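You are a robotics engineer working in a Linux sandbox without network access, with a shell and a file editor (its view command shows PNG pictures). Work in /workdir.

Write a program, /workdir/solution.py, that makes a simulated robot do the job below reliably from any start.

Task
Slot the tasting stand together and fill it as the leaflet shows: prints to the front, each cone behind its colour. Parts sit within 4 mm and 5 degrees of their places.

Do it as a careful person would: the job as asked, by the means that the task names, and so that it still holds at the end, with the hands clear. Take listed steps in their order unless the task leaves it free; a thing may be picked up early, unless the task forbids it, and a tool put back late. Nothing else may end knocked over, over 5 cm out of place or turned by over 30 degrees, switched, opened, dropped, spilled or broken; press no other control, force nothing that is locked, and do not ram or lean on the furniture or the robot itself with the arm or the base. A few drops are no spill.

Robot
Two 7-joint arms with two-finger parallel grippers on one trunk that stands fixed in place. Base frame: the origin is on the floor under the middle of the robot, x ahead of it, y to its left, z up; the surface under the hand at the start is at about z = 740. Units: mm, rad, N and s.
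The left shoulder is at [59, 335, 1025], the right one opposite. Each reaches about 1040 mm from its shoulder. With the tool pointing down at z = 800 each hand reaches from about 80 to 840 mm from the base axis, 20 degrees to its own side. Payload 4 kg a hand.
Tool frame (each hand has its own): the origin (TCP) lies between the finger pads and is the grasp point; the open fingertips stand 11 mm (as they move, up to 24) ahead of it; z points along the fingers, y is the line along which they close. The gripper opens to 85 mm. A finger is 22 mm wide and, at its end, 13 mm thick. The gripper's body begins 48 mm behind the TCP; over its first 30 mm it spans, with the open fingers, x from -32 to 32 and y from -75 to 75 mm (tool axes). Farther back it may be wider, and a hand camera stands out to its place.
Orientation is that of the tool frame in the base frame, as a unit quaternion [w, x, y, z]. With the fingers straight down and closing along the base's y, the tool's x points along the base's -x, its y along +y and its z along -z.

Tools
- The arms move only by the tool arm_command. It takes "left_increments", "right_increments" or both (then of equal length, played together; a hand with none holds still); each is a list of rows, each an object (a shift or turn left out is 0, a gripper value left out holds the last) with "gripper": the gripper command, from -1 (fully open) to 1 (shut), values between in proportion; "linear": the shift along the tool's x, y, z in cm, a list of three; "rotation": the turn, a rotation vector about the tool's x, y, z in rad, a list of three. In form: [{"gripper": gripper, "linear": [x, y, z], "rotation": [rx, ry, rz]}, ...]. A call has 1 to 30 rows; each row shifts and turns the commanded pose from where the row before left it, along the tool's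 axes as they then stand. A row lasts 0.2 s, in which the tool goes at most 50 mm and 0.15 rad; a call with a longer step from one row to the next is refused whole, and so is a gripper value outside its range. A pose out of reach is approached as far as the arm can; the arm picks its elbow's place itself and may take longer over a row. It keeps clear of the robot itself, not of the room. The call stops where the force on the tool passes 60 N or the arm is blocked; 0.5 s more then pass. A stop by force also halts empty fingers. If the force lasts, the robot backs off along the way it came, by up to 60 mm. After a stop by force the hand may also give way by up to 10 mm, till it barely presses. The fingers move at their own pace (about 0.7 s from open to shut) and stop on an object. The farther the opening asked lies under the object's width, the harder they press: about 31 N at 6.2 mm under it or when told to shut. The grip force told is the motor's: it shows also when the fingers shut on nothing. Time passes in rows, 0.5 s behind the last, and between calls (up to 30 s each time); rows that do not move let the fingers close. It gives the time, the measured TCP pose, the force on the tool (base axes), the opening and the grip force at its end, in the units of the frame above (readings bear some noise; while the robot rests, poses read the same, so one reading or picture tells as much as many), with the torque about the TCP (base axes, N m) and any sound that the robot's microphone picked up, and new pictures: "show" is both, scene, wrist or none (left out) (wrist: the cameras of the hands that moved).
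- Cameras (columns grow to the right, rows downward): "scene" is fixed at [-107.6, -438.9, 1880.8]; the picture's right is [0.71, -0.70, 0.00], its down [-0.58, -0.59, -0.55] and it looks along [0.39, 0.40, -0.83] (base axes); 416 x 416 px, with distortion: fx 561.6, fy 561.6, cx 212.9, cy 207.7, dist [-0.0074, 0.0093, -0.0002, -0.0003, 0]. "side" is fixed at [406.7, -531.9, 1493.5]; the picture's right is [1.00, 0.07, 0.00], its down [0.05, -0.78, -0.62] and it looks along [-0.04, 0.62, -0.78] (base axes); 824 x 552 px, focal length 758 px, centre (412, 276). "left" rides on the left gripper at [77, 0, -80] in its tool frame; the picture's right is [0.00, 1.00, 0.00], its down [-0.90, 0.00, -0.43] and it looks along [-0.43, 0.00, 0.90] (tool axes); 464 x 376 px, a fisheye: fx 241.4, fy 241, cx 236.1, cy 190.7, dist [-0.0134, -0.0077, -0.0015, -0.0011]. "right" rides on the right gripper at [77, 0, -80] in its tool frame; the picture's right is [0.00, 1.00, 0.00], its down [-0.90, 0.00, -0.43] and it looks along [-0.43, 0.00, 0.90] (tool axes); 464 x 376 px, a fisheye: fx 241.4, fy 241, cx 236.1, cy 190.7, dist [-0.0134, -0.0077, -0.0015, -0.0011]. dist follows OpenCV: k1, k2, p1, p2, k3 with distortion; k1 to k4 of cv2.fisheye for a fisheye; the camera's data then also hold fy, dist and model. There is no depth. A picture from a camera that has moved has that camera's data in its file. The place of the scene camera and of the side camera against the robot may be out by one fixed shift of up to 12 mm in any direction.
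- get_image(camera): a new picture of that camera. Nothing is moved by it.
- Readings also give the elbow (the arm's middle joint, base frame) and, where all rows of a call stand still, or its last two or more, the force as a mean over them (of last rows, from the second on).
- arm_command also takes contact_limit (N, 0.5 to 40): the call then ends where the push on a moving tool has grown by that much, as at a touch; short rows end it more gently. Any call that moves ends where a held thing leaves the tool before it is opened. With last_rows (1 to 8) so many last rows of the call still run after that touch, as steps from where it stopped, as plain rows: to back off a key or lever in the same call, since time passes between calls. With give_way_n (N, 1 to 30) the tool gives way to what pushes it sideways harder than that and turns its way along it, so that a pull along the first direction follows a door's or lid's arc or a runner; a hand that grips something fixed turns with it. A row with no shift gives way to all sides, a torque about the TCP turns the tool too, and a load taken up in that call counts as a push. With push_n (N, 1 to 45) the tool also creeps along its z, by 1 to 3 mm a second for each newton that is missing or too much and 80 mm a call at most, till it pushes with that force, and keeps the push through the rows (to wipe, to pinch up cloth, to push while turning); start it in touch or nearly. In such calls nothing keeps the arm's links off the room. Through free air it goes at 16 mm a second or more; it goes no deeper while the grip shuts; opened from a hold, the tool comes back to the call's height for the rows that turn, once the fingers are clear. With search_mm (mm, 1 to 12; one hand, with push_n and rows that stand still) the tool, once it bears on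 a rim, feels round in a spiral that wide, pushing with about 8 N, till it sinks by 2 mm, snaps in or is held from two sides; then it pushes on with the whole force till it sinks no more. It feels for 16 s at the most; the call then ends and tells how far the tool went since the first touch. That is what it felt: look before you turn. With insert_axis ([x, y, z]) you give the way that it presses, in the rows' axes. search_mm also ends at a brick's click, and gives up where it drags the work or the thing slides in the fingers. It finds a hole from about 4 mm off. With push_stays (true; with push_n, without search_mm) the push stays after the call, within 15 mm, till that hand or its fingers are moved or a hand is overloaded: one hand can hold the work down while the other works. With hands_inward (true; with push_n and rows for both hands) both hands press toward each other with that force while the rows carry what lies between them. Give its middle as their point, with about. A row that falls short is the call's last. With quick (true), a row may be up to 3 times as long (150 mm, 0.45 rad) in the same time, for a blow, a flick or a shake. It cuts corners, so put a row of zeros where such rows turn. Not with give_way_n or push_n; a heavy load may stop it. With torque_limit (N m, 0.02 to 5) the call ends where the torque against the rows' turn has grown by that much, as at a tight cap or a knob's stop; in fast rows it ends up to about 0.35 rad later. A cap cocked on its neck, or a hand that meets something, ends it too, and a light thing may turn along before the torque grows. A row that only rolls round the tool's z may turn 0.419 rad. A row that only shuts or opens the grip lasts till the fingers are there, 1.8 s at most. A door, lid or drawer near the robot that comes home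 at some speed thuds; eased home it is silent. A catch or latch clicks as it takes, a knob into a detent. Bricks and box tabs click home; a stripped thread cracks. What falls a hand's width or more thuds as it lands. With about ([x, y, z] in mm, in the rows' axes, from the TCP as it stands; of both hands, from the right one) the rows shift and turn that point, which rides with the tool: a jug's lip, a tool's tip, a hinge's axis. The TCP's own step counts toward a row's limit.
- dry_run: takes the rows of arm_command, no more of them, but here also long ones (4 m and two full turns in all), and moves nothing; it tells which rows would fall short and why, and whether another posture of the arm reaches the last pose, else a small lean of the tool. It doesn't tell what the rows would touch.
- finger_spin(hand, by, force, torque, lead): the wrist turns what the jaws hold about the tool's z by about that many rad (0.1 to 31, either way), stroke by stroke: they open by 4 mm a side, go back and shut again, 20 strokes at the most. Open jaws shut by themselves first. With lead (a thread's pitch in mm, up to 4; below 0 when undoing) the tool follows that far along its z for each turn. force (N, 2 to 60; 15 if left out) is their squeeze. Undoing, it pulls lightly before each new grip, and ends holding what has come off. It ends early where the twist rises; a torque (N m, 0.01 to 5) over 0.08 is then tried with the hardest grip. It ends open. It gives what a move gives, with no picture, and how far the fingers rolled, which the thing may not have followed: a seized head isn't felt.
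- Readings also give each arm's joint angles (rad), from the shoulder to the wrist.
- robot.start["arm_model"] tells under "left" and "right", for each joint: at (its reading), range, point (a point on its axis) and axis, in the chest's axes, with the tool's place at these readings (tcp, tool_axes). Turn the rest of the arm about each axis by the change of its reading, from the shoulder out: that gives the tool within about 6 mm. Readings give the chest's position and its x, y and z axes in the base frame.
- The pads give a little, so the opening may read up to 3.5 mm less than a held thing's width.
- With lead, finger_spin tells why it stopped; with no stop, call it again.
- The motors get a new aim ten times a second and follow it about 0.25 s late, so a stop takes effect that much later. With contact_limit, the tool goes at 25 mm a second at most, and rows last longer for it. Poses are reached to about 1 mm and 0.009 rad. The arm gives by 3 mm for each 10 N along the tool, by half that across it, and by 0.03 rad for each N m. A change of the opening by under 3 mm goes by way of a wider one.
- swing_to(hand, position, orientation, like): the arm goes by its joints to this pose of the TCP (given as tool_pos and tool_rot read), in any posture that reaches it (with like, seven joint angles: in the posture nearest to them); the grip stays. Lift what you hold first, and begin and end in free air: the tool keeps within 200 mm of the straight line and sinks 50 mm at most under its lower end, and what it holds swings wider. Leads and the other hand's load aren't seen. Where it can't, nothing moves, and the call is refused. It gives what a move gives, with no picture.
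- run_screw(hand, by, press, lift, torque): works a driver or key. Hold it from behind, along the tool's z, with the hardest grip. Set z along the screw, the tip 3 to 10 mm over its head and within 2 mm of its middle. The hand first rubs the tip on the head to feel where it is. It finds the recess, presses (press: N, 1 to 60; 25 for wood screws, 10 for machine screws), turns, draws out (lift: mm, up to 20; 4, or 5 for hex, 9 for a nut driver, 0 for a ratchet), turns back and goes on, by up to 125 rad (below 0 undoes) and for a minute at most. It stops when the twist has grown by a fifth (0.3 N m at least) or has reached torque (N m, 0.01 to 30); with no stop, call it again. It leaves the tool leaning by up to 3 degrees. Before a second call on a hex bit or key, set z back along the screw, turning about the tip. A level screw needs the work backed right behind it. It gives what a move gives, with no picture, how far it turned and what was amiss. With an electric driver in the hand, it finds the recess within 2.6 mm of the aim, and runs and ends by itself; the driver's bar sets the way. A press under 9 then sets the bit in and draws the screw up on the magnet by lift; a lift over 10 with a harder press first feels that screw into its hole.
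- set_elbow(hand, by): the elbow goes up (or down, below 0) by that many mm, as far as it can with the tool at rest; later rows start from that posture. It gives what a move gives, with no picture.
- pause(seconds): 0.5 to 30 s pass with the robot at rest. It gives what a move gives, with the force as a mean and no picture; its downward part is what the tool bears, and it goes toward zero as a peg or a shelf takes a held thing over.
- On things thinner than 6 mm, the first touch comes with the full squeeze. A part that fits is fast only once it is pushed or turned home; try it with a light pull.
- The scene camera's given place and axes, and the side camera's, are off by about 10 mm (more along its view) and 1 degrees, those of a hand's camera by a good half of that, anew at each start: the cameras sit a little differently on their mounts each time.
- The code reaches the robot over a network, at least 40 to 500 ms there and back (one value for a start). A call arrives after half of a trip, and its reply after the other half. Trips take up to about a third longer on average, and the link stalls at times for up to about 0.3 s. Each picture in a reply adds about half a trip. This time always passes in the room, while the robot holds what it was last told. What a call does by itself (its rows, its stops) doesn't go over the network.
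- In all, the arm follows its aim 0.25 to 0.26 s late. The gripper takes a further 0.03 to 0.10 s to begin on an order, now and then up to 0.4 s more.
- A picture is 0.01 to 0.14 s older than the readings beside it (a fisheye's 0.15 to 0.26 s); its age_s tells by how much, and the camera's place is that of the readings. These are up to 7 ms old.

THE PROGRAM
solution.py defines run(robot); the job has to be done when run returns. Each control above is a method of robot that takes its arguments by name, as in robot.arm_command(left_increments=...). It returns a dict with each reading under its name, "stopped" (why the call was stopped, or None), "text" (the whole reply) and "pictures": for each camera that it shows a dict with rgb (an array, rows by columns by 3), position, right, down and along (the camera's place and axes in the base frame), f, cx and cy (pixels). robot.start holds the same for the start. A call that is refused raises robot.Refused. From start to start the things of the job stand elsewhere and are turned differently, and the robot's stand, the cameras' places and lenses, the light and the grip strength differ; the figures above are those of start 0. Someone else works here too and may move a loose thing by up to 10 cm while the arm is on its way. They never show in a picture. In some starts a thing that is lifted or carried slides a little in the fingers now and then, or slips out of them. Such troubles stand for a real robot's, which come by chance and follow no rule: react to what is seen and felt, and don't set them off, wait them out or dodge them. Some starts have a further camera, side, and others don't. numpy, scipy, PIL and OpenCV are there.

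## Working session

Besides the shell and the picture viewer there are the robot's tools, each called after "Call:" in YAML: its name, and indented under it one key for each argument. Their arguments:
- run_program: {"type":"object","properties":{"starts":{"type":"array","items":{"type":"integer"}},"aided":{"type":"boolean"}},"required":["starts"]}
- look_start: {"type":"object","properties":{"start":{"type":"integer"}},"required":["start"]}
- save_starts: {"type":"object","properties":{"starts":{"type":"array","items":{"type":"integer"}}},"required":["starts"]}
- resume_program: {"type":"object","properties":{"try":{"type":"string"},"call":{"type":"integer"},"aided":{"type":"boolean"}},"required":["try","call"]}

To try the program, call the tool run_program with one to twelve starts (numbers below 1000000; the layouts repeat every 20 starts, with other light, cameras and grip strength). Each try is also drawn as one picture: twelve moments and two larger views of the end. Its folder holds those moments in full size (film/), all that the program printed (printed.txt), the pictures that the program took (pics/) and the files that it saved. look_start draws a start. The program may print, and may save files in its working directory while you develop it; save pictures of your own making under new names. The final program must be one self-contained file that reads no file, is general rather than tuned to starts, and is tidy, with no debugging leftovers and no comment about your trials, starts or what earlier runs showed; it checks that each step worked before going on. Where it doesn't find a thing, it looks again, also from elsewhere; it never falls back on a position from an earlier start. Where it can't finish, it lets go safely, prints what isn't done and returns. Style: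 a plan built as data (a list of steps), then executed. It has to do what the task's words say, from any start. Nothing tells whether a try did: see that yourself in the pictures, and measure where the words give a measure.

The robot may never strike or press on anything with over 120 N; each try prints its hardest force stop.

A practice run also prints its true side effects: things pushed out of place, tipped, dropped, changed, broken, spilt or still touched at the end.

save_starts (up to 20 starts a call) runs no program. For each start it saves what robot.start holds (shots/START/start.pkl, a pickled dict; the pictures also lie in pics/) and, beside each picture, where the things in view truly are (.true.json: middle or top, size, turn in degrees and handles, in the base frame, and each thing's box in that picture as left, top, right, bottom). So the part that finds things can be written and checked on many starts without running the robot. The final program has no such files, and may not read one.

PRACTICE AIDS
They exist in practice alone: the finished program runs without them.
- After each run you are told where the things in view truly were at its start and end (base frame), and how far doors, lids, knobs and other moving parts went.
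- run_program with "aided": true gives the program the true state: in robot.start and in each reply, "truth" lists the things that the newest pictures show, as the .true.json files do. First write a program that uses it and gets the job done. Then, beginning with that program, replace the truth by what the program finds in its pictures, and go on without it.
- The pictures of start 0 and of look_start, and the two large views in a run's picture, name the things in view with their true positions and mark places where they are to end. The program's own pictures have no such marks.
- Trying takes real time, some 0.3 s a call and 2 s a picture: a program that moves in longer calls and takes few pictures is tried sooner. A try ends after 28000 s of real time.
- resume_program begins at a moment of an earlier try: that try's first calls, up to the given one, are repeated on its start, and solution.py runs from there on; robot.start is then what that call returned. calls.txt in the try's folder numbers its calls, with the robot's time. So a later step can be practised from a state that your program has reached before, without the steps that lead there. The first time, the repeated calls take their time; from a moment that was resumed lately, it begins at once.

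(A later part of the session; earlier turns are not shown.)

```bash
cd /workdir/dev; sed -n 320,400p p4_arm.py; sed -n 1,40p p6_job.py; cat p2_shapes.py
```

```text
                across = between(first, last, turning)
                if any(hand.at(pose).clearance(beneath) < 10 for pose in across[::-3]):
                    break
                arrived = self.trace(arm, raised, across, scene, (8, *least[1:]))
                tail = between(last, goal) if down else []
                if arrived is not None and self.trace(arm, arrived, tail, scene, least) is not None:
                    return head + across + tail
        return None

    def hand_boxes(self, arm):
        """The hand and its load, with room for the load to slide down between the pads."""
        hand = gripper_boxes(arm.opening)
        if not arm.load:
            return hand
        return Boxes.join([hand] + [arm.load.shape.boxes.at(inverse(arm.grip) @ shift(z=-slide))
                                    for slide in (0, SLIDE)])

    def try_travel(self, arm, goal):
        poses = next(filter(None, (self.route(arm, goal, floor) for floor in (TALL_THINGS, LOW_THINGS))), None)
        if poses is None:
            return False
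        if self.command(arm, rows_through(arm.tool, poses) + [{}, {}]):
            raise Blocked("the %s arm didn't get through" % arm.name)
        return gap(arm.tool, goal)[0] < 12

    def travel(self, arm, goal):
        """Go to a pose through free air, if need be with the other arm parked and by way of the own parking place."""
        if self.try_travel(arm, goal):
            return
        other = self.other(arm)
        if not any(self.park(mover) and self.try_travel(arm, goal) for mover in (other, arm, other)):
            raise Trouble("no free way for the %s arm" % arm.name)

    def park(self, arm):
        """Take the arm out to its own side, high up and with its wrist unwound; tells whether it got there."""
        places = [np.array([x, arm.side * y, 1090.0]) for x, y in ((290, 640), (400, 560), (450, 400))]
        if np.linalg.norm(arm.tool[:3, 3] - places[0]) > 20:
            yaws = [180 + arm.side * 50 + extra for extra in (0, -60, 60, -120, 120)]
            if not any(self.try_travel(arm, pointing(place, yaw)) for place in places for yaw in yaws):
                return False
        self.raise_elbow(arm)
        return True

    def raise_elbow(self, arm):
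        joints = arm.posture(arm.tool)
        if joints is not None and abs(arm.joints[2]) > 0.3 and abs(joints[6] - arm.joints[6]) < 2:
            x, y, z, w = Rotation.from_matrix(arm.tool[:3, :3]).as_quat()
            with suppress(self.robot.Refused):
                arm.read(self.robot.swing_to(hand=arm.name, position=arm.reading.tolist(),
                                             orientation=[w, x, y, z], like=joints.tolist()))

    def aim(self, arm, target, distance, yaw, lean):
        """The tool pose from which the camera sees the target a little over the picture's middle."""
        tool = pointing((0, 0, 0), yaw, lean)
        tool[:3, 3] = np.asarray(target) - carry(tool @ MOUNT, (0, -0.1 * distance, distance))
        return tool

    def is_free(self, arm, tool, margin=15.0):
        joints = arm.posture(tool)
        if joints is None:
            return False
        hand = self.hand_boxes(arm).at(tool)
        return (hand.clearance(self.obstacles(arm.load)) > margin
                and Boxes.join([hand, arm.links(joints)]).clearance(self.other(arm).boxes()) > 25)

    def go_to_any(self, arm, poses, movers):
        """Go to the first of the poses that the arm can get to, parking the movers in turn while there is none."""
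        for mover in (*movers, None):
            free = list(islice((tool for tool in poses if self.is_free(arm, tool)), 5))
            if any(self.try_travel(arm, tool) for tool in free):
                return True
            if mover and (free or mover is not arm):
                self.park(mover)
        return False


# ---------------------------------------------------------------- the plan

LEANS = (0, -15, 15, -30, 30)
ANY_TURN = tuple(range(0, 360, 15))
LONGEST_DROP = 26.0


@dataclass(eq=False)
class Kind:
    """How a kind of part is handled. The fingers close along its y."""
    width: float        # between the pads
    gape: float         # the opening on the way to it and from it
    height: float       # of the point where it is held, over its origin
    bites: tuple        # how far the fingertips may reach past that point, the best first
    top: float          # its own height
    lift: float         # the rise that takes it clear of where it waits or sits
    depth: float        # how far over its seat it first meets the stand
    press: float        # the force that seats it; 0 for what just rests there
    symmetry: tuple     # the turns that leave it the same
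    play: np.ndarray    # its freedom where it waits
    clamps: list        # where else the pads can close on it: (a frame with that line as its y, the width there)

    @property
    def is_round(self):
        return self.symmetry is ANY_TURN


@dataclass(eq=False)
class Step:
    part: str
    kind: Kind
    seat: np.ndarray    # in the plinth's frame
    halts: tuple = ()   # seats where it may change hands if no single hand can do the step


ALONG_X, ALONG_Z = turn(z=90), turn(x=90)
SIDE_CLAMPS = ([(shift(x, 0, z), THICK) for x, z in ((0, 88), (30, 83), (58, 45), (25, 8))]
               + [(shift(z=z) @ ALONG_X, width) for z, width in ((7, 80), (95, 24), (99, 24), (103, 24))]
               + [(shift(57, 0, 53) @ ALONG_Z, 74.5)])
RAIL_CLAMPS = ([(shift(x, 0, 30 if abs(x) > 100 else 40), THICK) for x in (0, -45, 45, -90, 90, -123, 123)]
# ---------------------------------------------------------------- the parts (mm)
# A part's x runs to the right, its y to the back and its z up; its origin is under its middle.

TABLE = 740.0
THICK = 6.0
PLINTH_TOP = 24.0
SLOT_X, SLOT_Y = 115.0, 18.5
POCKET = (70.0, -65.7)
POCKET_DEPTH = 16.0
TAB, SHOULDER, NOTCH, NOTCH_Y = 15.0, 90.0, 20.0, 50.0
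HOLES = (-79.5, -26.5, 26.5, 79.5)
CONE_HEIGHT, CONE_RADIUS, CONE_SUNK = 100.0, 23.0, 69.5
POT_HEIGHT, POT_RADIUS = 46.0, 14.0
CONE_COLOURS = ("red", "yellow", "green", "blue")

# Hue, half width of the hue, saturation range and brightness range, taking the table as white.
PAINTS = {
    "brown": (18, 9, (0.24, 0.58), (0.25, 0.80)),
    "wood": (35, 6, (0.27, 0.68), (0.35, 2.0)),
    "red": (2, 10, (0.52, 1.0), (0.22, 2.0)),
    "yellow": (47, 7, (0.62, 1.0), (0.25, 2.0)),
    "green": (118, 25, (0.35, 1.0), (0.14, 2.0)),
    "blue": (226, 18, (0.42, 1.0), (0.14, 2.0)),
    "gold": (32, 18, (0.2, 0.72), (0.4, 2.0)),
    "white": (0, 360, (-1.0, 0.22), (0.72, 2.0)),
    "ink": (0, 360, (-1.0, 2.0), (-1.0, 0.55)),
    "picks": (34, 14, (0.25, 0.85), (0.08, 0.85)),
}


class Boxes:
    """A set of oriented boxes."""

    def __init__(self, centres, halves, axes):
        self.centres, self.halves, self.axes = centres, halves, axes

    @staticmethod
    def of(spans):
        """From rows of x0, x1, y0, y1, z0, z1."""
        spans = np.asarray(spans, float).reshape(-1, 3, 2)
        return Boxes(spans.mean(2), np.abs(np.diff(spans, axis=2))[..., 0] / 2,
                     np.tile(np.eye(3), (len(spans), 1, 1)))

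    @staticmethod
    def around(start, end, radius):
        """A square bar from start to end."""
        along = unit(end - start)
        across = unit(np.cross(along, (0, 0, 1) if abs(along[2]) < 0.9 else (1, 0, 0)))
        half = (radius, radius, np.linalg.norm(end - start) / 2 + 0.7 * radius)
        return Boxes(((start + end) / 2)[None], np.array([half]),
                     np.array([[across, np.cross(along, across), along]]))

    @staticmethod
    def join(groups):
        groups = [Boxes.of([])] + list(groups)
        return Boxes(*(np.concatenate([getattr(group, name) for group in groups])
                       for name in ("centres", "halves", "axes")))

    def __getitem__(self, which):
        return Boxes(self.centres[which], self.halves[which], self.axes[which])

    def at(self, pose):
        return Boxes(carry(pose, self.centres), self.halves, self.axes @ pose[:3, :3].T)

    def grown(self, margin):
        return Boxes(self.centres, self.halves + margin, self.axes)

    @cached_property
    def extents(self):
        return (np.abs(self.axes) * self.halves[:, :, None]).sum(1)

    @cached_property
    def corners(self):
        return self.centres[:, None] + (grid(*[(-1, 1)] * 3) * self.halves[:, None]) @ self.axes

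    def clearance(self, other, enough=30.0):
        """The distance to the other boxes (a lower bound, up to enough); below 0 where they overlap."""
        offsets = other.centres[None] - self.centres[:, None]
        a, b = np.nonzero((np.abs(offsets) - self.extents[:, None] - other.extents[None]).max(2) < enough)
        if not len(a):
            return enough
        mine, theirs = self.axes[a], other.axes[b]
        normals = np.concatenate([mine, theirs, unit(np.cross(mine[:, :, None], theirs[:, None]).reshape(-1, 9, 3))], 1)
        apart = (np.abs(normals @ offsets[a, b][:, :, None])
                 - np.abs(normals @ mine.transpose(0, 2, 1)) @ self.halves[a][:, :, None]
                 - np.abs(normals @ theirs.transpose(0, 2, 1)) @ other.halves[b][:, :, None])[..., 0]
        apart[(normals ** 2).sum(2) < 0.9] = -np.inf
        return min(float(apart.max(1).min()), enough)

    def hide(self, eye, points):
        """For each point, whether a box stands between it and the eye."""
        starts = np.einsum("bij,bj->bi", self.axes, eye - self.centres)[:, None]
        rays = (points - eye)[None] @ self.axes.transpose(0, 2, 1)
        rays[np.abs(rays) < 1e-9] = 1e-9
        halves = self.halves[:, None]
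        low, high = (-halves - starts) / rays, (halves - starts) / rays
        enter, leave = np.minimum(low, high).max(2), np.maximum(low, high).min(2)
        return ((enter < leave) & (enter > 0) & (enter < 1)).any(0)


def rectangle(x0, x1, y0, y1):
    return [(x0, y0), (x1, y0), (x1, y1), (x0, y1)]


def circle(x, y, radius, count=20):
    angles = np.arange(count) * 2 * np.pi / count
    radius *= 1 + (np.pi / count) ** 2 / 2
    return list(zip(x + radius * np.cos(angles), y + radius * np.sin(angles)))


def mirrored(right_half):
    return right_half + [(-x, y) for x, y in reversed(right_half)]


def grid(xs, ys, zs):
    return np.stack(np.meshgrid(xs, ys, zs, indexing="ij"), -1).reshape(-1, 3).astype(float)


class Board:
    """A flat part: its outline, holes and prints, extruded along y (upright) or along z."""

    def __init__(self, paint, outline, depth, upright, spans, holes=(), pits=(), spacing=6.0):
        self.boxes = Boxes.of(spans)
        self.paint, self.spacing, self.upright = paint, spacing, upright
        self.normal = np.array([0.0, -1, 0] if upright else [0.0, 0, 1])
        self.levels = (-depth / 2, depth / 2) if upright else (0.0, depth)
        self.rows, self.paints = [], []
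        for loop in [outline] + [hole[::-1] for hole in holes]:
            self._add_loop(loop)
        for pit in pits:
            self.add_print(pit[::-1], paint)

    def _lift(self, point, level=0.0):
        flat = (point[0], 0, point[1]) if self.upright else (point[0], point[1], 0)
        return np.array(flat, float) + level * self.normal

    def _walk(self, loop):
        """Points along a loop, with the way along it and the way out of it."""
        loop = np.array(loop, float)
        for start, end in zip(loop, np.roll(loop, -1, 0)):
            length = np.linalg.norm(end - start)
            along = (end - start) / length
            count = max(2 if length > 5.5 else 1, int(length / self.spacing))
            for share in (np.arange(count) + 0.5) / count:
                yield start + share * (end - start), self._lift(along), self._lift((along[1], -along[0]))

    def _add(self, point, tangent, first, second, paint):
        """An edge point that shows where just one of the two facets that meet in it does."""
        self.rows.append(np.concatenate([point, tangent, first, second]))
        self.paints.append(paint)

    def _add_loop(self, loop):
        for point, along, out in self._walk(loop):
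            for level, side in zip(self.levels, (-1, 1)):
                self._add(self._lift(point, level), along, side * self.normal, out, self.paint)
        loop = np.array(loop, float)
        for before, corner, after in zip(np.roll(loop, 1, 0), loop, np.roll(loop, -1, 0)):
            into, onward = unit(corner - before), unit(after - corner)
            if into[0] * onward[1] - into[1] * onward[0] > 0.5:
                for level in np.linspace(*self.levels, 7)[2:5]:
                    self._add(self._lift(corner, level), self.normal, self._lift((into[1], -into[0])),
                              self._lift((onward[1], -onward[0])), self.paint)

    def add_print(self, loop, paint):
        """An edge of paint on the front (or top) face."""
        for point, along, out in self._walk(loop):
            self._add(self._lift(point, self.levels[1]), along, self.normal, 1e-6 * out, paint)

    def edges(self, eye):
        """The edge points that face the eye: place, tangent, the way into their paint, the paint."""
        points, tangents, first, second = np.split(np.array(self.rows), 4, axis=1)
        sight = unit(eye - points)
        facing_first, facing_second = (sight * first).sum(1), (sight * second).sum(1)
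        printed = np.linalg.norm(second, axis=1) < 0.5
        shown = np.where(printed, facing_first > 0.2, (facing_first > 0) != (facing_second > 0))
        inward = np.where(printed[:, None], -unit(second), -(first + second))
        return points[shown], tangents[shown], inward[shown], np.array(self.paints)[shown]


def round_spans(radius, bottom, top):
    """Boxes that together come close to a cylinder."""
    square = Boxes.of([(-radius, radius, -0.27 * radius, 0.27 * radius, bottom, top)])
    return Boxes.join(square.at(turn(z=angle)) for angle in range(0, 180, 30))


def ring(radius, height, angles):
    """Points, tangents and outward directions of a level circle."""
    out = np.stack([np.cos(angles), np.sin(angles), 0 * angles], 1)
    return radius * out + (0, 0, height), np.cross((0, 0, 1), out), out


def flanks(eye, radius, slope, heights):
    """The two outline flanks of an upright round body whose radius grows by slope from radius at z = 0."""
    reach = (radius + slope * eye[2]) / max(np.hypot(eye[0], eye[1]), 1e-6)
    if abs(reach) > 0.95:
        return []
    angles = math.atan2(eye[1], eye[0]) + np.array([-1, 1]) * math.acos(reach)
    rings = [ring(radius + slope * height, height, angles) for height in heights]
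    return [(points, unit(slope * out + (0, 0, 1)), -out) for points, _, out in rings]


class Cone:
    SLOPE = 0.215
    normal = np.array([0.0, -1, 0])

    def __init__(self, paint):
        self.paint = paint
        self.boxes = Boxes.join([round_spans(CONE_RADIUS, 85, CONE_HEIGHT), round_spans(19.5, 68, 85),
                                 Boxes.of([(-14, 14, -14, 14, 35, 68), (-7, 7, -7, 7, 0, 35)])])

    def edges(self, eye):
        tip = CONE_RADIUS - self.SLOPE * CONE_HEIGHT
        pieces = flanks(eye, tip, self.SLOPE, list(range(6, 62, 5)) + list(range(74, 100, 3)))
        points, tangents, out = ring(CONE_RADIUS, CONE_HEIGHT, np.radians(np.arange(0, 360, 10)))
        outer = (unit(eye - points) * (out - (0, 0, self.SLOPE))).sum(1) > 0.12
        pieces.append((points[outer], tangents[outer], -(self.SLOPE * out + (0, 0, 1))[outer]))
        paints = [self.paint] * sum(len(piece[0]) for piece in pieces)
        beyond = ~outer & (eye[2] > CONE_HEIGHT)
        pieces.append((points[beyond], tangents[beyond], -out[beyond]))
        paints += [""] * int(beyond.sum())
        return (*(np.concatenate(column) for column in zip(*pieces)), np.array(paints))


class Pot:
    paint, normal = "white", Cone.normal
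    boxes = Boxes.join([round_spans(POT_RADIUS, 0, POT_HEIGHT), Boxes.of([(-9, 9, -9, 9, POT_HEIGHT, 58)])])

    def edges(self, eye):
        around = math.atan2(eye[1], eye[0]) + np.radians(np.arange(-105, 106, 7))
        foot, foot_tangents, _ = ring(POT_RADIUS, 0.0, around[5:-5:2])
        pieces = [ring(11.8, POT_HEIGHT, around), (foot, foot_tangents, np.tile([0.0, 0, 1], (len(foot), 1)))]
        paints = ["white"] * (len(around) + len(foot))
        pieces += flanks(eye, POT_RADIUS, 0.0, range(8, 47, 3))
        columns = [np.concatenate(column) for column in zip(*pieces)]
        return (*columns, np.array(paints + [""] * (len(columns[0]) - len(paints))))


def notched_foot(x):
    """The right half of the lower edge of a board that hangs in the side boards' notches."""
    return [(x - 6.3, 0), (x - 3.3, 3), (x - 3.3, NOTCH), (x + 3.3, NOTCH), (x + 3.3, 3), (x + 6.3, 0),
            (128, 0), (131, 3)]


def both_sides(spans):
    return list(spans) + [(-x1, -x0, *rest) for x0, x1, *rest in spans]


def make_rail(colours):
    rail = Board("white", mirrored(notched_foot(SLOT_X) + [(131, 47), (128, 50)]), THICK, True,
                 [(-111.7, 111.7, -3, 3, 0, 50)]
                 + both_sides([(111.7, 118.3, -3, 3, NOTCH, 50), (118.3, 131, -3, 3, 0, 50)]))
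    for x, colour in zip(HOLES, colours):
        rail.add_print(rectangle(x - 21.2, x + 21.2, 21, 44), colour)
    return rail


PLINTH = Board("brown", rectangle(-135, 135, -88.5, 88.5), PLINTH_TOP, False,
               [(-135, 135, -88.5, 88.5, 0, PLINTH_TOP)], spacing=7.0,
               pits=[circle(*POCKET, 14.7)]
               + [rectangle(x - 3.3, x + 3.3, SLOT_Y - 40.5, SLOT_Y + 40.5) for x in (-SLOT_X, SLOT_X)])
SIDE = Board("wood", mirrored([(40, 2), (40, 16), (66, 16), (66, 87.5), (63, 90.5), (56.3, 90.5), (53.3, 87.5),
                               (53.3, 70.5), (46.7, 70.5), (46.7, 87.5), (43.7, 90.5), (12, 90.5), (12, 96),
                               (9, 99)]), THICK, True,
             [(-40, 40, -3, 3, 0, TAB), (-66, 66, -3, 3, TAB, 70), (-46.7, 46.7, -3, 3, 70, SHOULDER),
              (-12, 12, -3, 3, SHOULDER, 99)] + both_sides([(53.3, 66, -3, 3, 70, SHOULDER)]), spacing=4.0)
SIGN = Board("red", mirrored(notched_foot(SLOT_X) + [(131, 105), (110, 121.5), (55, 133.5)]), THICK, True,
             [(-111.7, 111.7, -3, 3, 0, 122), (-100, 100, -3, 3, 122, 127), (-75, 75, -3, 3, 127, 134)]
             + both_sides([(111.7, 118.3, -3, 3, NOTCH, 118), (118.3, 131, -3, 3, 0, 110)]))
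SHELF = Board("wood", rectangle(-131, 131, -26, 26), THICK, False,
              [(-131, 131, y0, y1, 0, THICK) for y0, y1 in ((-26, -16.5), (16.5, 26))]
              + [(x - 10, x + 10, -16.5, 16.5, 0, THICK) for x in (-53, 0, 53)]
              + both_sides([(96, 111.3, -16.5, 16.5, 0, THICK), (118.7, 131, -16.5, 16.5, 0, THICK)]),
              holes=[circle(x, 0, 16.5) for x in HOLES]
              + [rectangle(x - 3.7, x + 3.7, -12.5, 12.5) for x in (-SLOT_X, SLOT_X)])
POT = Pot()


class Fixture:
    """A thing that is only kept clear of."""
    paint = None

    def __init__(self, boxes):
        self.boxes = boxes


RACK = Fixture(Boxes.of([(-100, 100, -85, 85, 0, 6)]
                        + [(-100, 100, y + d, y + d + 7, 6, 24) for y in (-63, -21, 21, 63) for d in (-11, 4)]))
SHELF_REST = Fixture(Boxes.of(both_sides([(46, 59, -34, 34, 0, 14)])))
CARRIER = Fixture(Boxes.of([(-150, 150, -40, 40, 79, 85), (-150, 150, -40, 40, 0, 4)]
                           + both_sides([(144, 150, -40, 40, 0, 85)])))
UNSEEN = Fixture(Boxes.of([(150, 900, -700, 700, TABLE, TABLE + 142)]))
LEAFLET_LEAN = 36.0
LEAFLET = Fixture(Boxes.of([(-215, 215, -12, 120, 0, 330)]).at(turn(x=-LEAFLET_LEAN)))


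class Thing:
    def __init__(self, name, shape, pose):
        self.name, self.shape, self.pose = name, shape, pose

    def boxes(self):
        return self.shape.boxes.at(self.pose)

    def moved(self, motion):
        return Thing(self.name, self.shape, motion @ self.pose)
```

```bash
cd /workdir/dev; cat ex.sh sm.sh; ls ../runs | tail -15; grep -n "short\|STEP\|TROUBLE\|off\|leans\|SEATED" ../runs/038_start1077/printed.txt | head -90 | cut -c1-200
```

```text
#!/bin/bash
# ex.sh RUN FROM N : log from pattern on, with long runs of fits cut short
sed -n "/$2/,\$p" /workdir/runs/$1*/log.txt | awk '/fit#/{n++; if(n>2) next} /look/{n=0} {print}' | sed -E "s/ T \[[^]]*\]//; s/\{'contact_limit': ([0-9.]+)\}/L\1/; s/arm_c //; s/ q +$//" | cut -c1-${4:-170} | head -$3
#!/bin/bash
# sm.sh PREFIX : troubles and rescues of each run
for d in /workdir/runs/$1*; do echo "== $(basename $d)"; grep -E "^(STEP|FOUND|TROUBLE|PRINT|   rescue|   meet|REFUSED|[A-Za-z]*Error)" $d/log.txt | awk '/^STEP/{s=$0; next} {if(s!=""){printf "[%s] ",substr(s,6); s=""} print}' | sed -E "s/TROUBLE //; s/Trouble\('the .* slipped out of the hand'\)/LOST/; s/FOUND [a-z ]*/F /; s/  +/ /g; s/\[ /[/g" | cut -c1-${2:-130} | awk '{printf "%s%s", (/^\[/?"\n":" | "), $0} END{print ""}'; done
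030_start61
030_start62
030_start64
030_start65
030_start72
038_start1008
038_start1042
038_start1047
038_start1059
038_start1077
038_start1087
038_start1109
038_start1124
038_start1127
038_start72
```

```bash
cd /workdir/dev; ./ex.sh 038_start1077 "STEP label rail" 90 190
```

```text
STEP label rail
   choice left 3.0 [-0.  0. -1.] 51
#94 258s l 2  [473.9, 109.4, 885.2] F [0.0, -0.8, -0.3] w 23.8 0.1
#95 262s l 15  [374.6, 293.5, 920.5] F [0.0, 0.4, -0.8] w 23.8 0.1 q [-0.4, 0.2, -0.6, 2.1, 0.2, 0.9, 1.3] 
#96 263s l 2  [374.6, 293.4, 920.4] F [-0.2, -0.4, -0.3] w 23.8 0.0
look 29 left [374.1 293.2 920.5|-93.3 t0.2]
  fit#38 label rail [29] [375.8 292.7 746.3|-93.3 t0.1] d [ 0.3  0.2  0.2 -0.2  0.  -0. ] 0.92/121
#97 267s l 12 L6 [377.2, 292.8, 841.5] F [0.0, -0.6, 0.2] w 23.8 0.1 q [-0.3, 0.4, -0.5, 2.2, 0.4, 0.6, 1.1] 
#98 268s l 2  [377.3, 292.9, 841.6] F [-0.2, -0.4, 1.1] w 23.8 0.0
look 30 left [377.0 292.6 841.8|-93.2 t0.4]
  fit#39 label rail [30] [374.0 292.8 746.3|-93.4 t2.1] d [ 0.1 -1.8  0.  -2.2  0.  -0. ] 0.98/93
  fit#40 sign board [30] [500.7 285.7 746.6|-93.1 t1.0] d [ 0.1 -0.8  0.2 -0.8  0.   0.3] 0.83/29
#99 270s l 3 L6 [376.4, 292.2, 842.8] F [0.6, -0.1, -0.9] w 23.8 0.1
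#100 272s l 5 L6 [375.4, 293.7, 824.7] F [-0.1, 1.2, -0.3] w 23.8 0.1
#101 273s l 3 L6 [376.8, 293.2, 823.7] F [-0.4, 0.2, 0.2] w 23.8 0.1
#102 274s l 3 L6 [375.7, 292.8, 823.8] F [-0.6, 0.5, 1.1] w 23.8 0.1
#103 277s l 13 L5 [376.0, 292.9, 791.0] F [-0.5, 0.5, 1.1] w 23.8 0.1 q [-0.2, 0.6, -0.4, 2.2, 0.5, 0.5, 1.0] 
#104 279s l 5  [375.8, 292.8, 790.5] F [0.7, -0.4, -0.3] w 6.3 19.7
#105 283s l 14 L12 [375.8, 293.2, 837.3] F [-0.2, 0.6, -0.6] w 6.3 20.1 q [-0.3, 0.5, -0.5, 2.2, 0.4, 0.6, 1.1] 
#106 297s r 25  [290.6, -640.6, 1091.0] F [-0.5, 0.7, -0.4] w 85.3 0.1 q [-1.0, 0.2, -0.1, 1.5, 0.0, 1.5, 0.0] 
#107 302s l 19  [426.3, -8.3, 907.7] F [-0.6, 0.8, -1.1] w 6.3 19.9 q [0.4, 0.7, -0.6, 1.5, 0.4, 1.1, 0.5] 
#108 309s r 30  [290.5, -83.3, 1004.1] F [-0.1, 0.3, 0.4] w 85.3 0.0 q [0.5, 0.4, -1.1, 2.0, 0.9, 1.5, 0.7] 
#109 311s r 6  [291.3, -9.4, 992.5] F [-0.3, -0.4, 0.4] w 85.3 0.2
#110 312s l 2  [426.1, -8.2, 907.7] F [-0.2, 0.4, -0.6] w 6.3 20.1
look 31 left [425.8 -8.6 907.9|-89.0 t0.2]
#111 313s r 2  [291.2, -9.3, 992.5] F [0.6, -0.4, 0.6] w 85.3 0.0
look 32 right [292.7 -9.4 992.8|-179.8 t39.9]
  fit#41 plinth [31, 32] [458.0 -7.2 740.0|-88.9 t0.0] d [ 0.4 -0.6 -0.  -0.   0.  -0. ] 1.00/97 0.59/135
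  fit#42 label rail [31, 32] [425.9 -8.1 865.0|-89.2 t0.2] d [-0.1  0.1  1.4  0.1 -0.1 -0.1] 0.90/42 0.66/187
   leans [0.29 0.09]
   off [ 0.1  -0.64 22.49  0.15  0.13 -0.31]
#112 317s l 5 L6 [427.2, -8.1, 884.5] F [0.1, 0.2, -1.0] w 6.3 19.6
#113 318s l 2  [427.2, -8.1, 884.7] F [-0.6, 0.2, -0.4] w 6.3 19.9
look 33 left [427.0 -8.1 885.1|-88.7 t0.0]
#114 319s r 2  [291.2, -9.3, 992.5] F [0.4, 0.4, -1.3] w 85.3 0.1
look 34 right [292.8 -9.4 992.8|-179.7 t39.9]
  fit#63 plinth [33, 34] [458.1 -7.1 740.0|-88.9 t0.0] d [-0.1  0.1 -0.  -0.   0.   0. ] 0.98/99 0.60/102
  fit#64 label rail [33, 34] [427.1 -7.9 842.1|-88.8 t0.1] d [ 0.1  0.   0.1 -0.  -0.   0.1] 0.95/42 0.80/184
   leans [0.33 0.22]
   off [-0.15  0.46 -0.34  0.12 -0.05  0.11]
#115 321s l 3 L6 [427.2, -8.1, 884.6] F [0.4, -0.1, -0.9] w 6.3 19.7
#116 323s l 3 L6 [425.8, -8.2, 886.2] F [-0.2, -0.1, -0.4] w 6.3 19.9
#117 324s l 3 L6 [425.9, -8.3, 884.7] F [0.0, 0.3, -0.6] w 6.3 19.7
#118 325s l 3 L6 [427.1, -8.9, 884.8] F [0.3, 0.7, -0.5] w 6.3 19.6
#119 331s l 30 L8 [427.4, -6.7, 854.1] F [-0.2, 0.6, 0.6] w 6.3 19.6 q [0.4, 0.7, -0.6, 1.6, 0.4, 1.0, 0.4] stopped in row 24 (left hand): touch
   short 12.7 [-1.3   0.68]
#120 334s l 13  [427.3, -8.8, 884.3] F [1.3, 1.0, -1.9] w 6.3 19.9 q [0.4, 0.7, -0.6, 1.5, 0.4, 1.0, 0.5] 
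#121 335s l 2  [427.3, -8.5, 884.0] F [-0.2, 0.5, -0.5] w 6.3 20.0
look 35 left [427.1 -9.1 883.9|-88.7 t0.2]
#122 336s r 2  [291.3, -9.3, 992.5] F [0.4, -0.4, 0.3] w 85.3 0.0
look 36 right [292.8 -9.4 992.8|-179.8 t39.9]
  fit#67 plinth [35, 36] [458.1 -7.1 740.0|-88.9 t0.0] d [ 0.  0. -0. -0.  0.  0.] 0.95/99 0.57/102
  fit#68 label rail [35, 36] [427.2 -9.7 841.3|-88.8 t2.6] d [ 1.  -0.   0.2 -0.1 -2.7 -0. ] 0.95/39 0.84/183
   leans [0.34 0.22]
   off [ 1.7   0.51 -1.23  0.03 -2.62  0.06]
#123 338s l 3 L6 [426.9, -8.6, 886.3] F [-0.2, -0.5, -0.1] w 6.3 19.8
#124 339s l 3 L6 [427.3, -8.6, 884.7] F [0.1, -0.6, 0.0] w 6.3 20.3
#125 340s l 3 L6 [426.4, -9.0, 885.6] F [-0.1, 0.2, -0.7] w 6.3 20.6
#126 342s l 3 L6 [427.3, -8.7, 885.5] F [-0.1, 0.3, -0.4] w 6.3 19.2
#127 343s l 3 L6 [426.3, -8.9, 885.1] F [-1.3, 0.4, -0.3] w 6.3 20.3
#128 344s l 2  [426.3, -8.8, 885.0] F [0.1, 0.2, -0.3] w 6.3 19.5
look 37 left [426.1 -9.1 885.4|-88.7 t2.6]
#129 345s r 2  [291.2, -9.3, 992.5] F [-0.6, -0.1, 0.0] w 85.3 0.1
look 38 right [292.7 -9.4 992.8|-179.8 t39.9]
  fit#71 plinth [37, 38] [458.1 -7.2 740.0|-88.9 t0.0] d [ 0. -0. -0. -0.  0. -0.] 0.96/98 0.58/102
  fit#72 label rail [37, 38] [426.3 -7.9 842.6|-88.8 t0.2] d [-0.1  0.1 -0.2  0.1  0.   0. ] 0.95/39 0.83/183
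   leans [0.29 0.22]
   off [-0.15 -0.36  0.12  0.18 -0.16  0.1 ]
#130 347s l 3 L6 [426.3, -8.9, 885.0] F [-0.5, 0.5, -0.6] w 6.3 19.6
#131 348s l 3 L6 [426.3, -8.8, 885.0] F [-0.3, 0.1, -0.1] w 6.3 20.1
#132 349s l 3 L6 [426.3, -8.8, 885.0] F [0.1, 0.0, 0.2] w 6.3 19.8
#133 351s l 3 L6 [427.4, -9.6, 885.2] F [0.7, -0.7, 0.1] w 6.3 20.1
#134 354s l 30 L8 [428.3, -9.0, 868.0] F [-0.1, 1.2, 1.4] w 6.3 19.7 q [0.4, 0.7, -0.5, 1.5, 0.4, 1.0, 0.4] stopped in row 15 (left hand): touch
   short 26.5 [0.17 1.7 ]
#135 357s l 8  [428.9, -11.1, 885.4] F [1.0, 1.1, -1.2] w 6.3 19.8
#136 358s l 2  [428.8, -11.0, 885.2] F [0.3, 0.1, -0.6] w 6.3 20.1
look 39 left [428.3 -11.0 885.4|-88.7 t2.9]
#137 359s r 2  [291.2, -9.3, 992.5] F [-0.2, -0.4, 0.1] w 85.3 0.2
look 40 right [292.8 -9.4 992.8|-179.8 t39.9]
  fit#75 plinth [39, 40] [457.9 -7.1 740.0|-88.8 t0.0] d [-0.1 -0.3 -0.  -0.   0.   0. ] 0.91/108 0.63/134
  fit#76 label rail [39, 40] [428.3 -10.2 843.0|-88.8 t1.4] d [ 0.6 -0.   0.3 -0.1 -1.5 -0. ] 0.97/38 0.76/184
   leans [0.74 0.22]
   off [ 2.03  0.91  0.47  0.   -1.38  0.04]
#138 363s l 3 L6 [427.6, -10.0, 884.2] F [0.1, 1.3, -1.1] w 6.3 19.8
#139 364s l 2  [427.5, -10.1, 884.4] F [0.5, -1.3, -0.7] w 6.3 19.5
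look 41 left [427.1 -10.3 884.3|-88.7 t4.0]
#140 365s r 2  [291.3, -9.2, 992.5] F [-0.1, 0.6, -0.8] w 85.3 0.0
look 42 right [292.8 -9.3 992.8|-179.8 t39.9]
  fit#97 plinth [41, 42] [457.8 -7.2 740.0|-88.9 t0.0] d [ 0.2 -0.1 -0.  -0.   0.  -0. ] 0.89/112 0.51/103
  fit#98 label rail [41, 42] [427.2 -8.5 842.0|-88.8 t0.3] d [-0.1  0.1  0.2  0.  -0.   0. ] 1.00/38 0.78/184
```

```bash
cd /workdir/runs; for d in 0*_start*; do [ -f $d/log.txt ] || continue; awk -v d=$d '/^STEP/{s=$2" "$3; n=0} /   off/{off=$0} /leans/{l=$0} /   short/{n++; if(($2>2.5||n>1) && (s~/label|sign/)) print d, s, "#"n, $0, "|", off, "|", l}' $d/log.txt; done | sed -E 's/ +/ /g' | cut -c1-200 | tail -70
```

```text
011_start0 label rail #2 short 1.8 | off [ 0.19 0.47 -0.38 -0.12 0.07 0.04] | leans [-0.65 -0.35]
019_start1 label rail #2 short 0.2 [-1.48 -0.46] | off [-0.22 -0.89 1.36 0.19 -0.12 -0.25] | leans [-0.1 0.05]
020_start5 sign board #1 short 16.4 [ 0.01 -0.07] | off [ 0.31 -0.85 0.7 0.03 -0.09 -0.2 ] | leans [-0.41 -0.11]
020_start5 sign board #2 short 1.7 [ 0.86 -0.36] | off [-0.69 0.02 -0.39 0.1 -0.11 0.18] | leans [-0.77 -0.07]
021_start0 sign board #1 short 20.9 [-0.16 2.18] | off [-0.11 0.02 0.81 -0.24 0.04 -0.36] | leans [0.71 0.14]
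021_start0 sign board #2 short 1.2 [0.09 0.53] | off [-0.23 1.55 0.24 0.02 -0.01 -0.18] | leans [1.06 0.63]
021_start16 sign board #2 short 14.7 [ 2.62 -0.21] | off [-0.2 1.12 -0.07 0.42 -0.13 0.12] | leans [-0.02 -0.32]
021_start16 sign board #3 short 0.7 [0.89 0.33] | off [-2.15 -0.81 -0.5 0.31 0.54 -0.17] | leans [-0.49 0.33]
021_start18 sign board #1 short 17.9 [2.5 1.14] | off [-0.56 -0.27 1.13 -0.19 0.45 -0.06] | leans [-0.26 -0.31]
021_start18 sign board #2 short 20.8 [-1.34 0.62] | off [-0.24 -0.25 -0.16 -0.15 0.47 -0.28] | leans [-0.5 -0.5]
021_start18 sign board #3 short 20.7 [-1.09 -0. ] | off [-0.6 -0.07 1.24 0.15 0.14 0.37] | leans [-0.24 -0.49]
021_start18 sign board #4 short 2.4 [-0.94 0.39] | off [-0.5 -0.31 0.55 0.02 0.06 0.2 ] | leans [-0.18 -0.2 ]
027_start66 sign board #1 short 5.7 [0.74 0.5 ] | off [-0.3 0.9 -1.03 -0.2 0.08 0.1 ] | leans [0.08 0.25]
038_start1047 sign board #1 short 13.4 [0.68 0.26] | off [-0.11 0.97 -0.02 0.21 -0.21 -0.51] | leans [1.29 0.1 ]
038_start1047 sign board #2 short 11.9 [3.58 0.28] | off [ 0.22 0.32 -0.23 -0.05 0.13 -0.1 ] | leans [ 0.32 -0.17]
038_start1047 sign board #3 short 16.9 [ 2.33 -0.56] | off [-1.04 0.28 -0.3 -0.23 0.4 -0.1 ] | leans [ 0.32 -0.17]
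038_start1047 sign board #4 short 12.7 [2.28 1.32] | off [-0.67 1.03 0.26 -0.42 0.83 -0.06] | leans [ 0.09 -0.24]
038_start1047 sign board #5 short 11.5 [2.19 0.36] | off [-0.05 -0.29 0.12 -0.16 -0.1 0.31] | leans [-0.33 -0.44]
038_start1047 sign board #6 short 0.7 [3.5 0.76] | off [ 0.06 0.69 -0.29 -0.06 0.2 -0.25] | leans [ 0.43 -0.04]
038_start1077 label rail #1 short 12.7 [-1.3 0.68] | off [-0.15 0.46 -0.34 0.12 -0.05 0.11] | leans [0.33 0.22]
038_start1077 label rail #2 short 26.5 [0.17 1.7 ] | off [-0.15 -0.36 0.12 0.18 -0.16 0.1 ] | leans [0.29 0.22]
038_start1077 label rail #3 short 31.4 [-1.66 0.49] | off [ 0.27 -0.13 -0.49 0.04 -0.28 0.09] | leans [0.55 0.22]
038_start1077 label rail #4 short 26.4 [-1.95 1.52] | off [ 0.18 -0.26 -0.58 -0.16 0.01 0.02] | leans [-0.24 0.22]
038_start1077 label rail #5 short 27.1 [-2.1 0.32] | off [ 0.38 -0.1 0.21 0.15 -0.12 -0.16] | leans [0.55 0.22]
038_start1077 label rail #6 short 34.7 [-0.59 0.75] | off [-0.8 -0.32 0.42 0.14 -0.32 0.06] | leans [-0. 0.22]
038_start1077 label rail #7 short 37.8 [-1.57 0.66] | off [-1.04 -0.72 -0.07 -0.01 -0.36 -0.13] | leans [0.58 0.22]
038_start1077 label rail #8 short 29.4 [-1.29 0.32] | off [ 0.07 0.4 -0.47 0.33 -0.35 0.15] | leans [0.39 0.22]
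038_start1077 label rail #9 short 29.7 [-2.53 1.83] | off [ 1.93 -0.25 0.54 -0.12 -0.24 0.09] | leans [-0.15 0.22]
038_start1077 label rail #10 short 35.8 [0.38 0.23] | off [-0.09 0.47 -0.7 0.2 -0.29 -0.42] | leans [0.13 0.22]
038_start1077 label rail #11 short 37.9 [1.44 0.2 ] | off [ 0.61 -0.52 0.65 0.47 -0.14 -0.35] | leans [0.13 0.22]
038_start1077 label rail #12 short 37.6 [0.38 1.12] | off [ 0.1 -0.06 0.1 0.41 -0.15 0.2 ] | leans [0.13 0.22]
038_start1077 label rail #13 short 36.0 [-0.52 0.06] | off [-0.49 -0.37 -0.08 0.14 -0.54 0.25] | leans [0.13 0.22]
038_start1077 label rail #14 short 36.4 [-0.27 0.1 ] | off [ 0.02 0.35 -0.42 0.25 -1.12 0.24] | leans [0.13 0.22]
038_start1077 label rail #15 short 35.8 [-0.96 1.17] | off [ 0.17 -0.03 -0.55 0.71 -4.1 0.31] | leans [0.13 0.22]
038_start1077 label rail #16 short 36.6 [1.05 0.35] | off [ 0.28 0.05 0.87 1.36 -4.32 0.09] | leans [0.13 0.22]
038_start1077 label rail #17 short 37.0 [-0.04 -0.89] | off [-0.61 -0.46 -0.26 1.24 -4.37 0.13] | leans [0.13 0.22]
038_start1077 label rail #18 short 35.2 [ 0.21 -0.2 ] | off [ 0.31 0.06 0.09 1.11 -4. 0.09] | leans [-2.57 0.22]
038_start1077 label rail #19 short 35.3 [-0.23 0.01] | off [-0.43 -0.58 0.5 1.26 -5.34 -0.14] | leans [-2.57 0.22]
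038_start1077 label rail #20 short 35.3 [1.38 0.23] | off [-0.02 0.2 -0.52 1.34 -5.1 0.13] | leans [-3.93 0.22]
038_start1077 label rail #21 short 4.2 [4.15 1.18] | off [ 0.45 -0.6 -0.3 0.04 -0.16 -0.13] | leans [-3.93 0.22]
038_start1077 label rail #22 short -0.0 [1.03 0.5 ] | off [-0.44 0.01 1.38 -0.24 -0.3 -0.01] | leans [-3.93 0.22]
038_start1077 label rail #23 short 18.5 [-0.61 1.47] | off [-2.74 -0.09 -1.16 -0.11 7.94 -0.1 ] | leans [-3.93 0.22]
038_start1077 label rail #24 short -3.8 [-0.13 0.21] | off [ 0.1 0.58 0.48 0.23 0.02 -0.11] | leans [0.22 0.22]
038_start1109 sign board #1 short 13.4 [-0.51 -0.35] | off [ 0.13 0.67 -0.4 0.5 0.29 0.74] | leans [-0.07 0.29]
038_start1109 sign board #2 short 0.4 [-0.82 0.55] | off [-0.14 0.65 -0.04 0.34 -0.05 -0.11] | leans [0.25 0.35]
```

```bash
cd /workdir/runs; for d in 020_start5 021_start0 021_start16 021_start18 027_start66 038_start1047 038_start1077 038_start1109; do echo == $d; sed -n '/STEP sign/,/STEP .* cone/p' $d/log.txt | grep -E "L8|short|sign board \[" | sed -E "s/ T \[[^]]*\]//; s/\{'contact_limit': ([0-9.]+)\}/L\1/; s/arm_c //; s/ q \[[^]]*\]//" | grep -A3 -B1 "contact_limit': 8\|L8" | cut -c1-170 | head -12; done; cat ../dev/tail_dev.py
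```

```text
== 020_start5
== 021_start0
== 021_start16
== 021_start18
== 027_start66
== 038_start1047
== 038_start1077
== 038_start1109


# ==== development hooks
import time, pickle as _pk, builtins as _b, traceback as _tb, os as _os
np.set_printoptions(suppress=True, precision=2, linewidth=200)
_LOG = None; _N = [0]; _CELL = [None]; _T0 = [time.time()]
def dbg(*a):
    global _LOG
    if _LOG is None: _LOG = open('log.txt', 'w')
    _b.print(*a, file=_LOG, flush=True)
def print(*a):
    _b.print(*a); dbg('PRINT', *a)
def _ps(p): return '[%.1f %.1f %.1f|%.1f t%.1f]' % (*p[:3, 3], heading(p), math.degrees(math.acos(min(1, abs(p[2, 2])))))
_look = Cell.look
def _look2(self, arm):
    v = _look(self, arm); v.id = _N[0]; _N[0] += 1; _CELL[0] = self
    _os.makedirs('views', exist_ok=True)
    _pk.dump(dict(pic=v.lens, hand=arm.name, robot=(v.robot.centres, v.robot.halves, v.robot.axes), offset=arm.camera.offset, white=arm.camera.white,
                  things={k: t.pose for k, t in self.things.items()}), open('views/%03d.pkl' % v.id, 'wb'))
    dbg('look', v.id, arm.name, _ps(arm.tool)); return v
Cell.look = _look2
_fit = fit; _F = []
def fit(thing, views, others, play, *a, **k):
    p0 = thing.pose; s = _fit(thing, views, others, play, *a, **k)
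    d = to_twist(inverse(p0) @ thing.pose); d[3:] = np.degrees(d[3:])
    dbg('  fit#%d' % len(_F), thing.name, [v.id for v in views], _ps(thing.pose), 'd', d.round(1), ' '.join('%.2f/%d' % x for x in s))
    _F.append((thing.name, [v.id for v in views], p0, thing.pose, (others.centres, others.halves, others.axes), play, [v.camera.offset for v in views]))
    _pk.dump(_F, open('fits.pkl', 'wb')); return s
_search = search
def search(views, marks, *a, **k):
    if len(a) > 3: return _search(views, marks, *a)
    t = time.process_time(); r = _search(views, marks, *a, **k); dbg('  search', marks[0][1], '%.2f' % r[0], _ps(r[1]), '%.1fs' % (time.process_time() - t)); return r
class _Proxy:
    def __init__(s, r): s._r = r; s.start = r.start; s.Refused = r.Refused; s.n = 0
    def __getattr__(s, name):
        def call(**k):
            s.n += 1
            try: r = getattr(s._r, name)(**k)
            except s.Refused as e: dbg('REFUSED', name, e); raise
            if name not in ('get_image', 'dry_run'):
                h = k.get('hand') or ('left' if 'left_increments' in k else 'right')
                rows = k.get(h + '_increments', [])
                extra = [l for l in r['text'].split('\n') if not l.startswith(('left_', 'right_', 'time_s', 'chest', 'left joints', 'right joints'))]
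                dbg('#%d %.0fs' % (s.n, r['time_s']), name[:5], h[0], len(rows), {a: b for a, b in k.items() if a in ('contact_limit', 'push_n', 'search_mm')} or '', r[h + '_tool_pos'], 'F', r[h + '_force'], 'T', r[h + '_torque'], 'w', r[h + '_grip_width'], r[h + '_grasp_force'],
                    'q', np.round(r[h + '_joint angles'], 1).tolist() if len(rows) > 8 or name != 'arm_command' else '', ' | '.join(extra).replace('the force on the tool changed by as much as was asked; the commanded pose now lies on the row\'s line, as far along as the tool got', 'touch')[:260])
            return r
        return call
_run = run
def run(robot):
    try: _run(_Proxy(robot))
    except Exception: dbg(_tb.format_exc()); raise
    finally:
        c = _CELL[0]
        if c:
            for k, t in c.things.items(): dbg('END', k, _ps(t.pose))
            for a in c.arms: dbg('END mount', a.name, to_twist(a.camera.offset) * [1, 1, 1, 1e3, 1e3, 1e3], a.camera.white)
        dbg('END real %.0fs cpu %.0fs' % (time.time() - _T0[0], time.process_time()))
```

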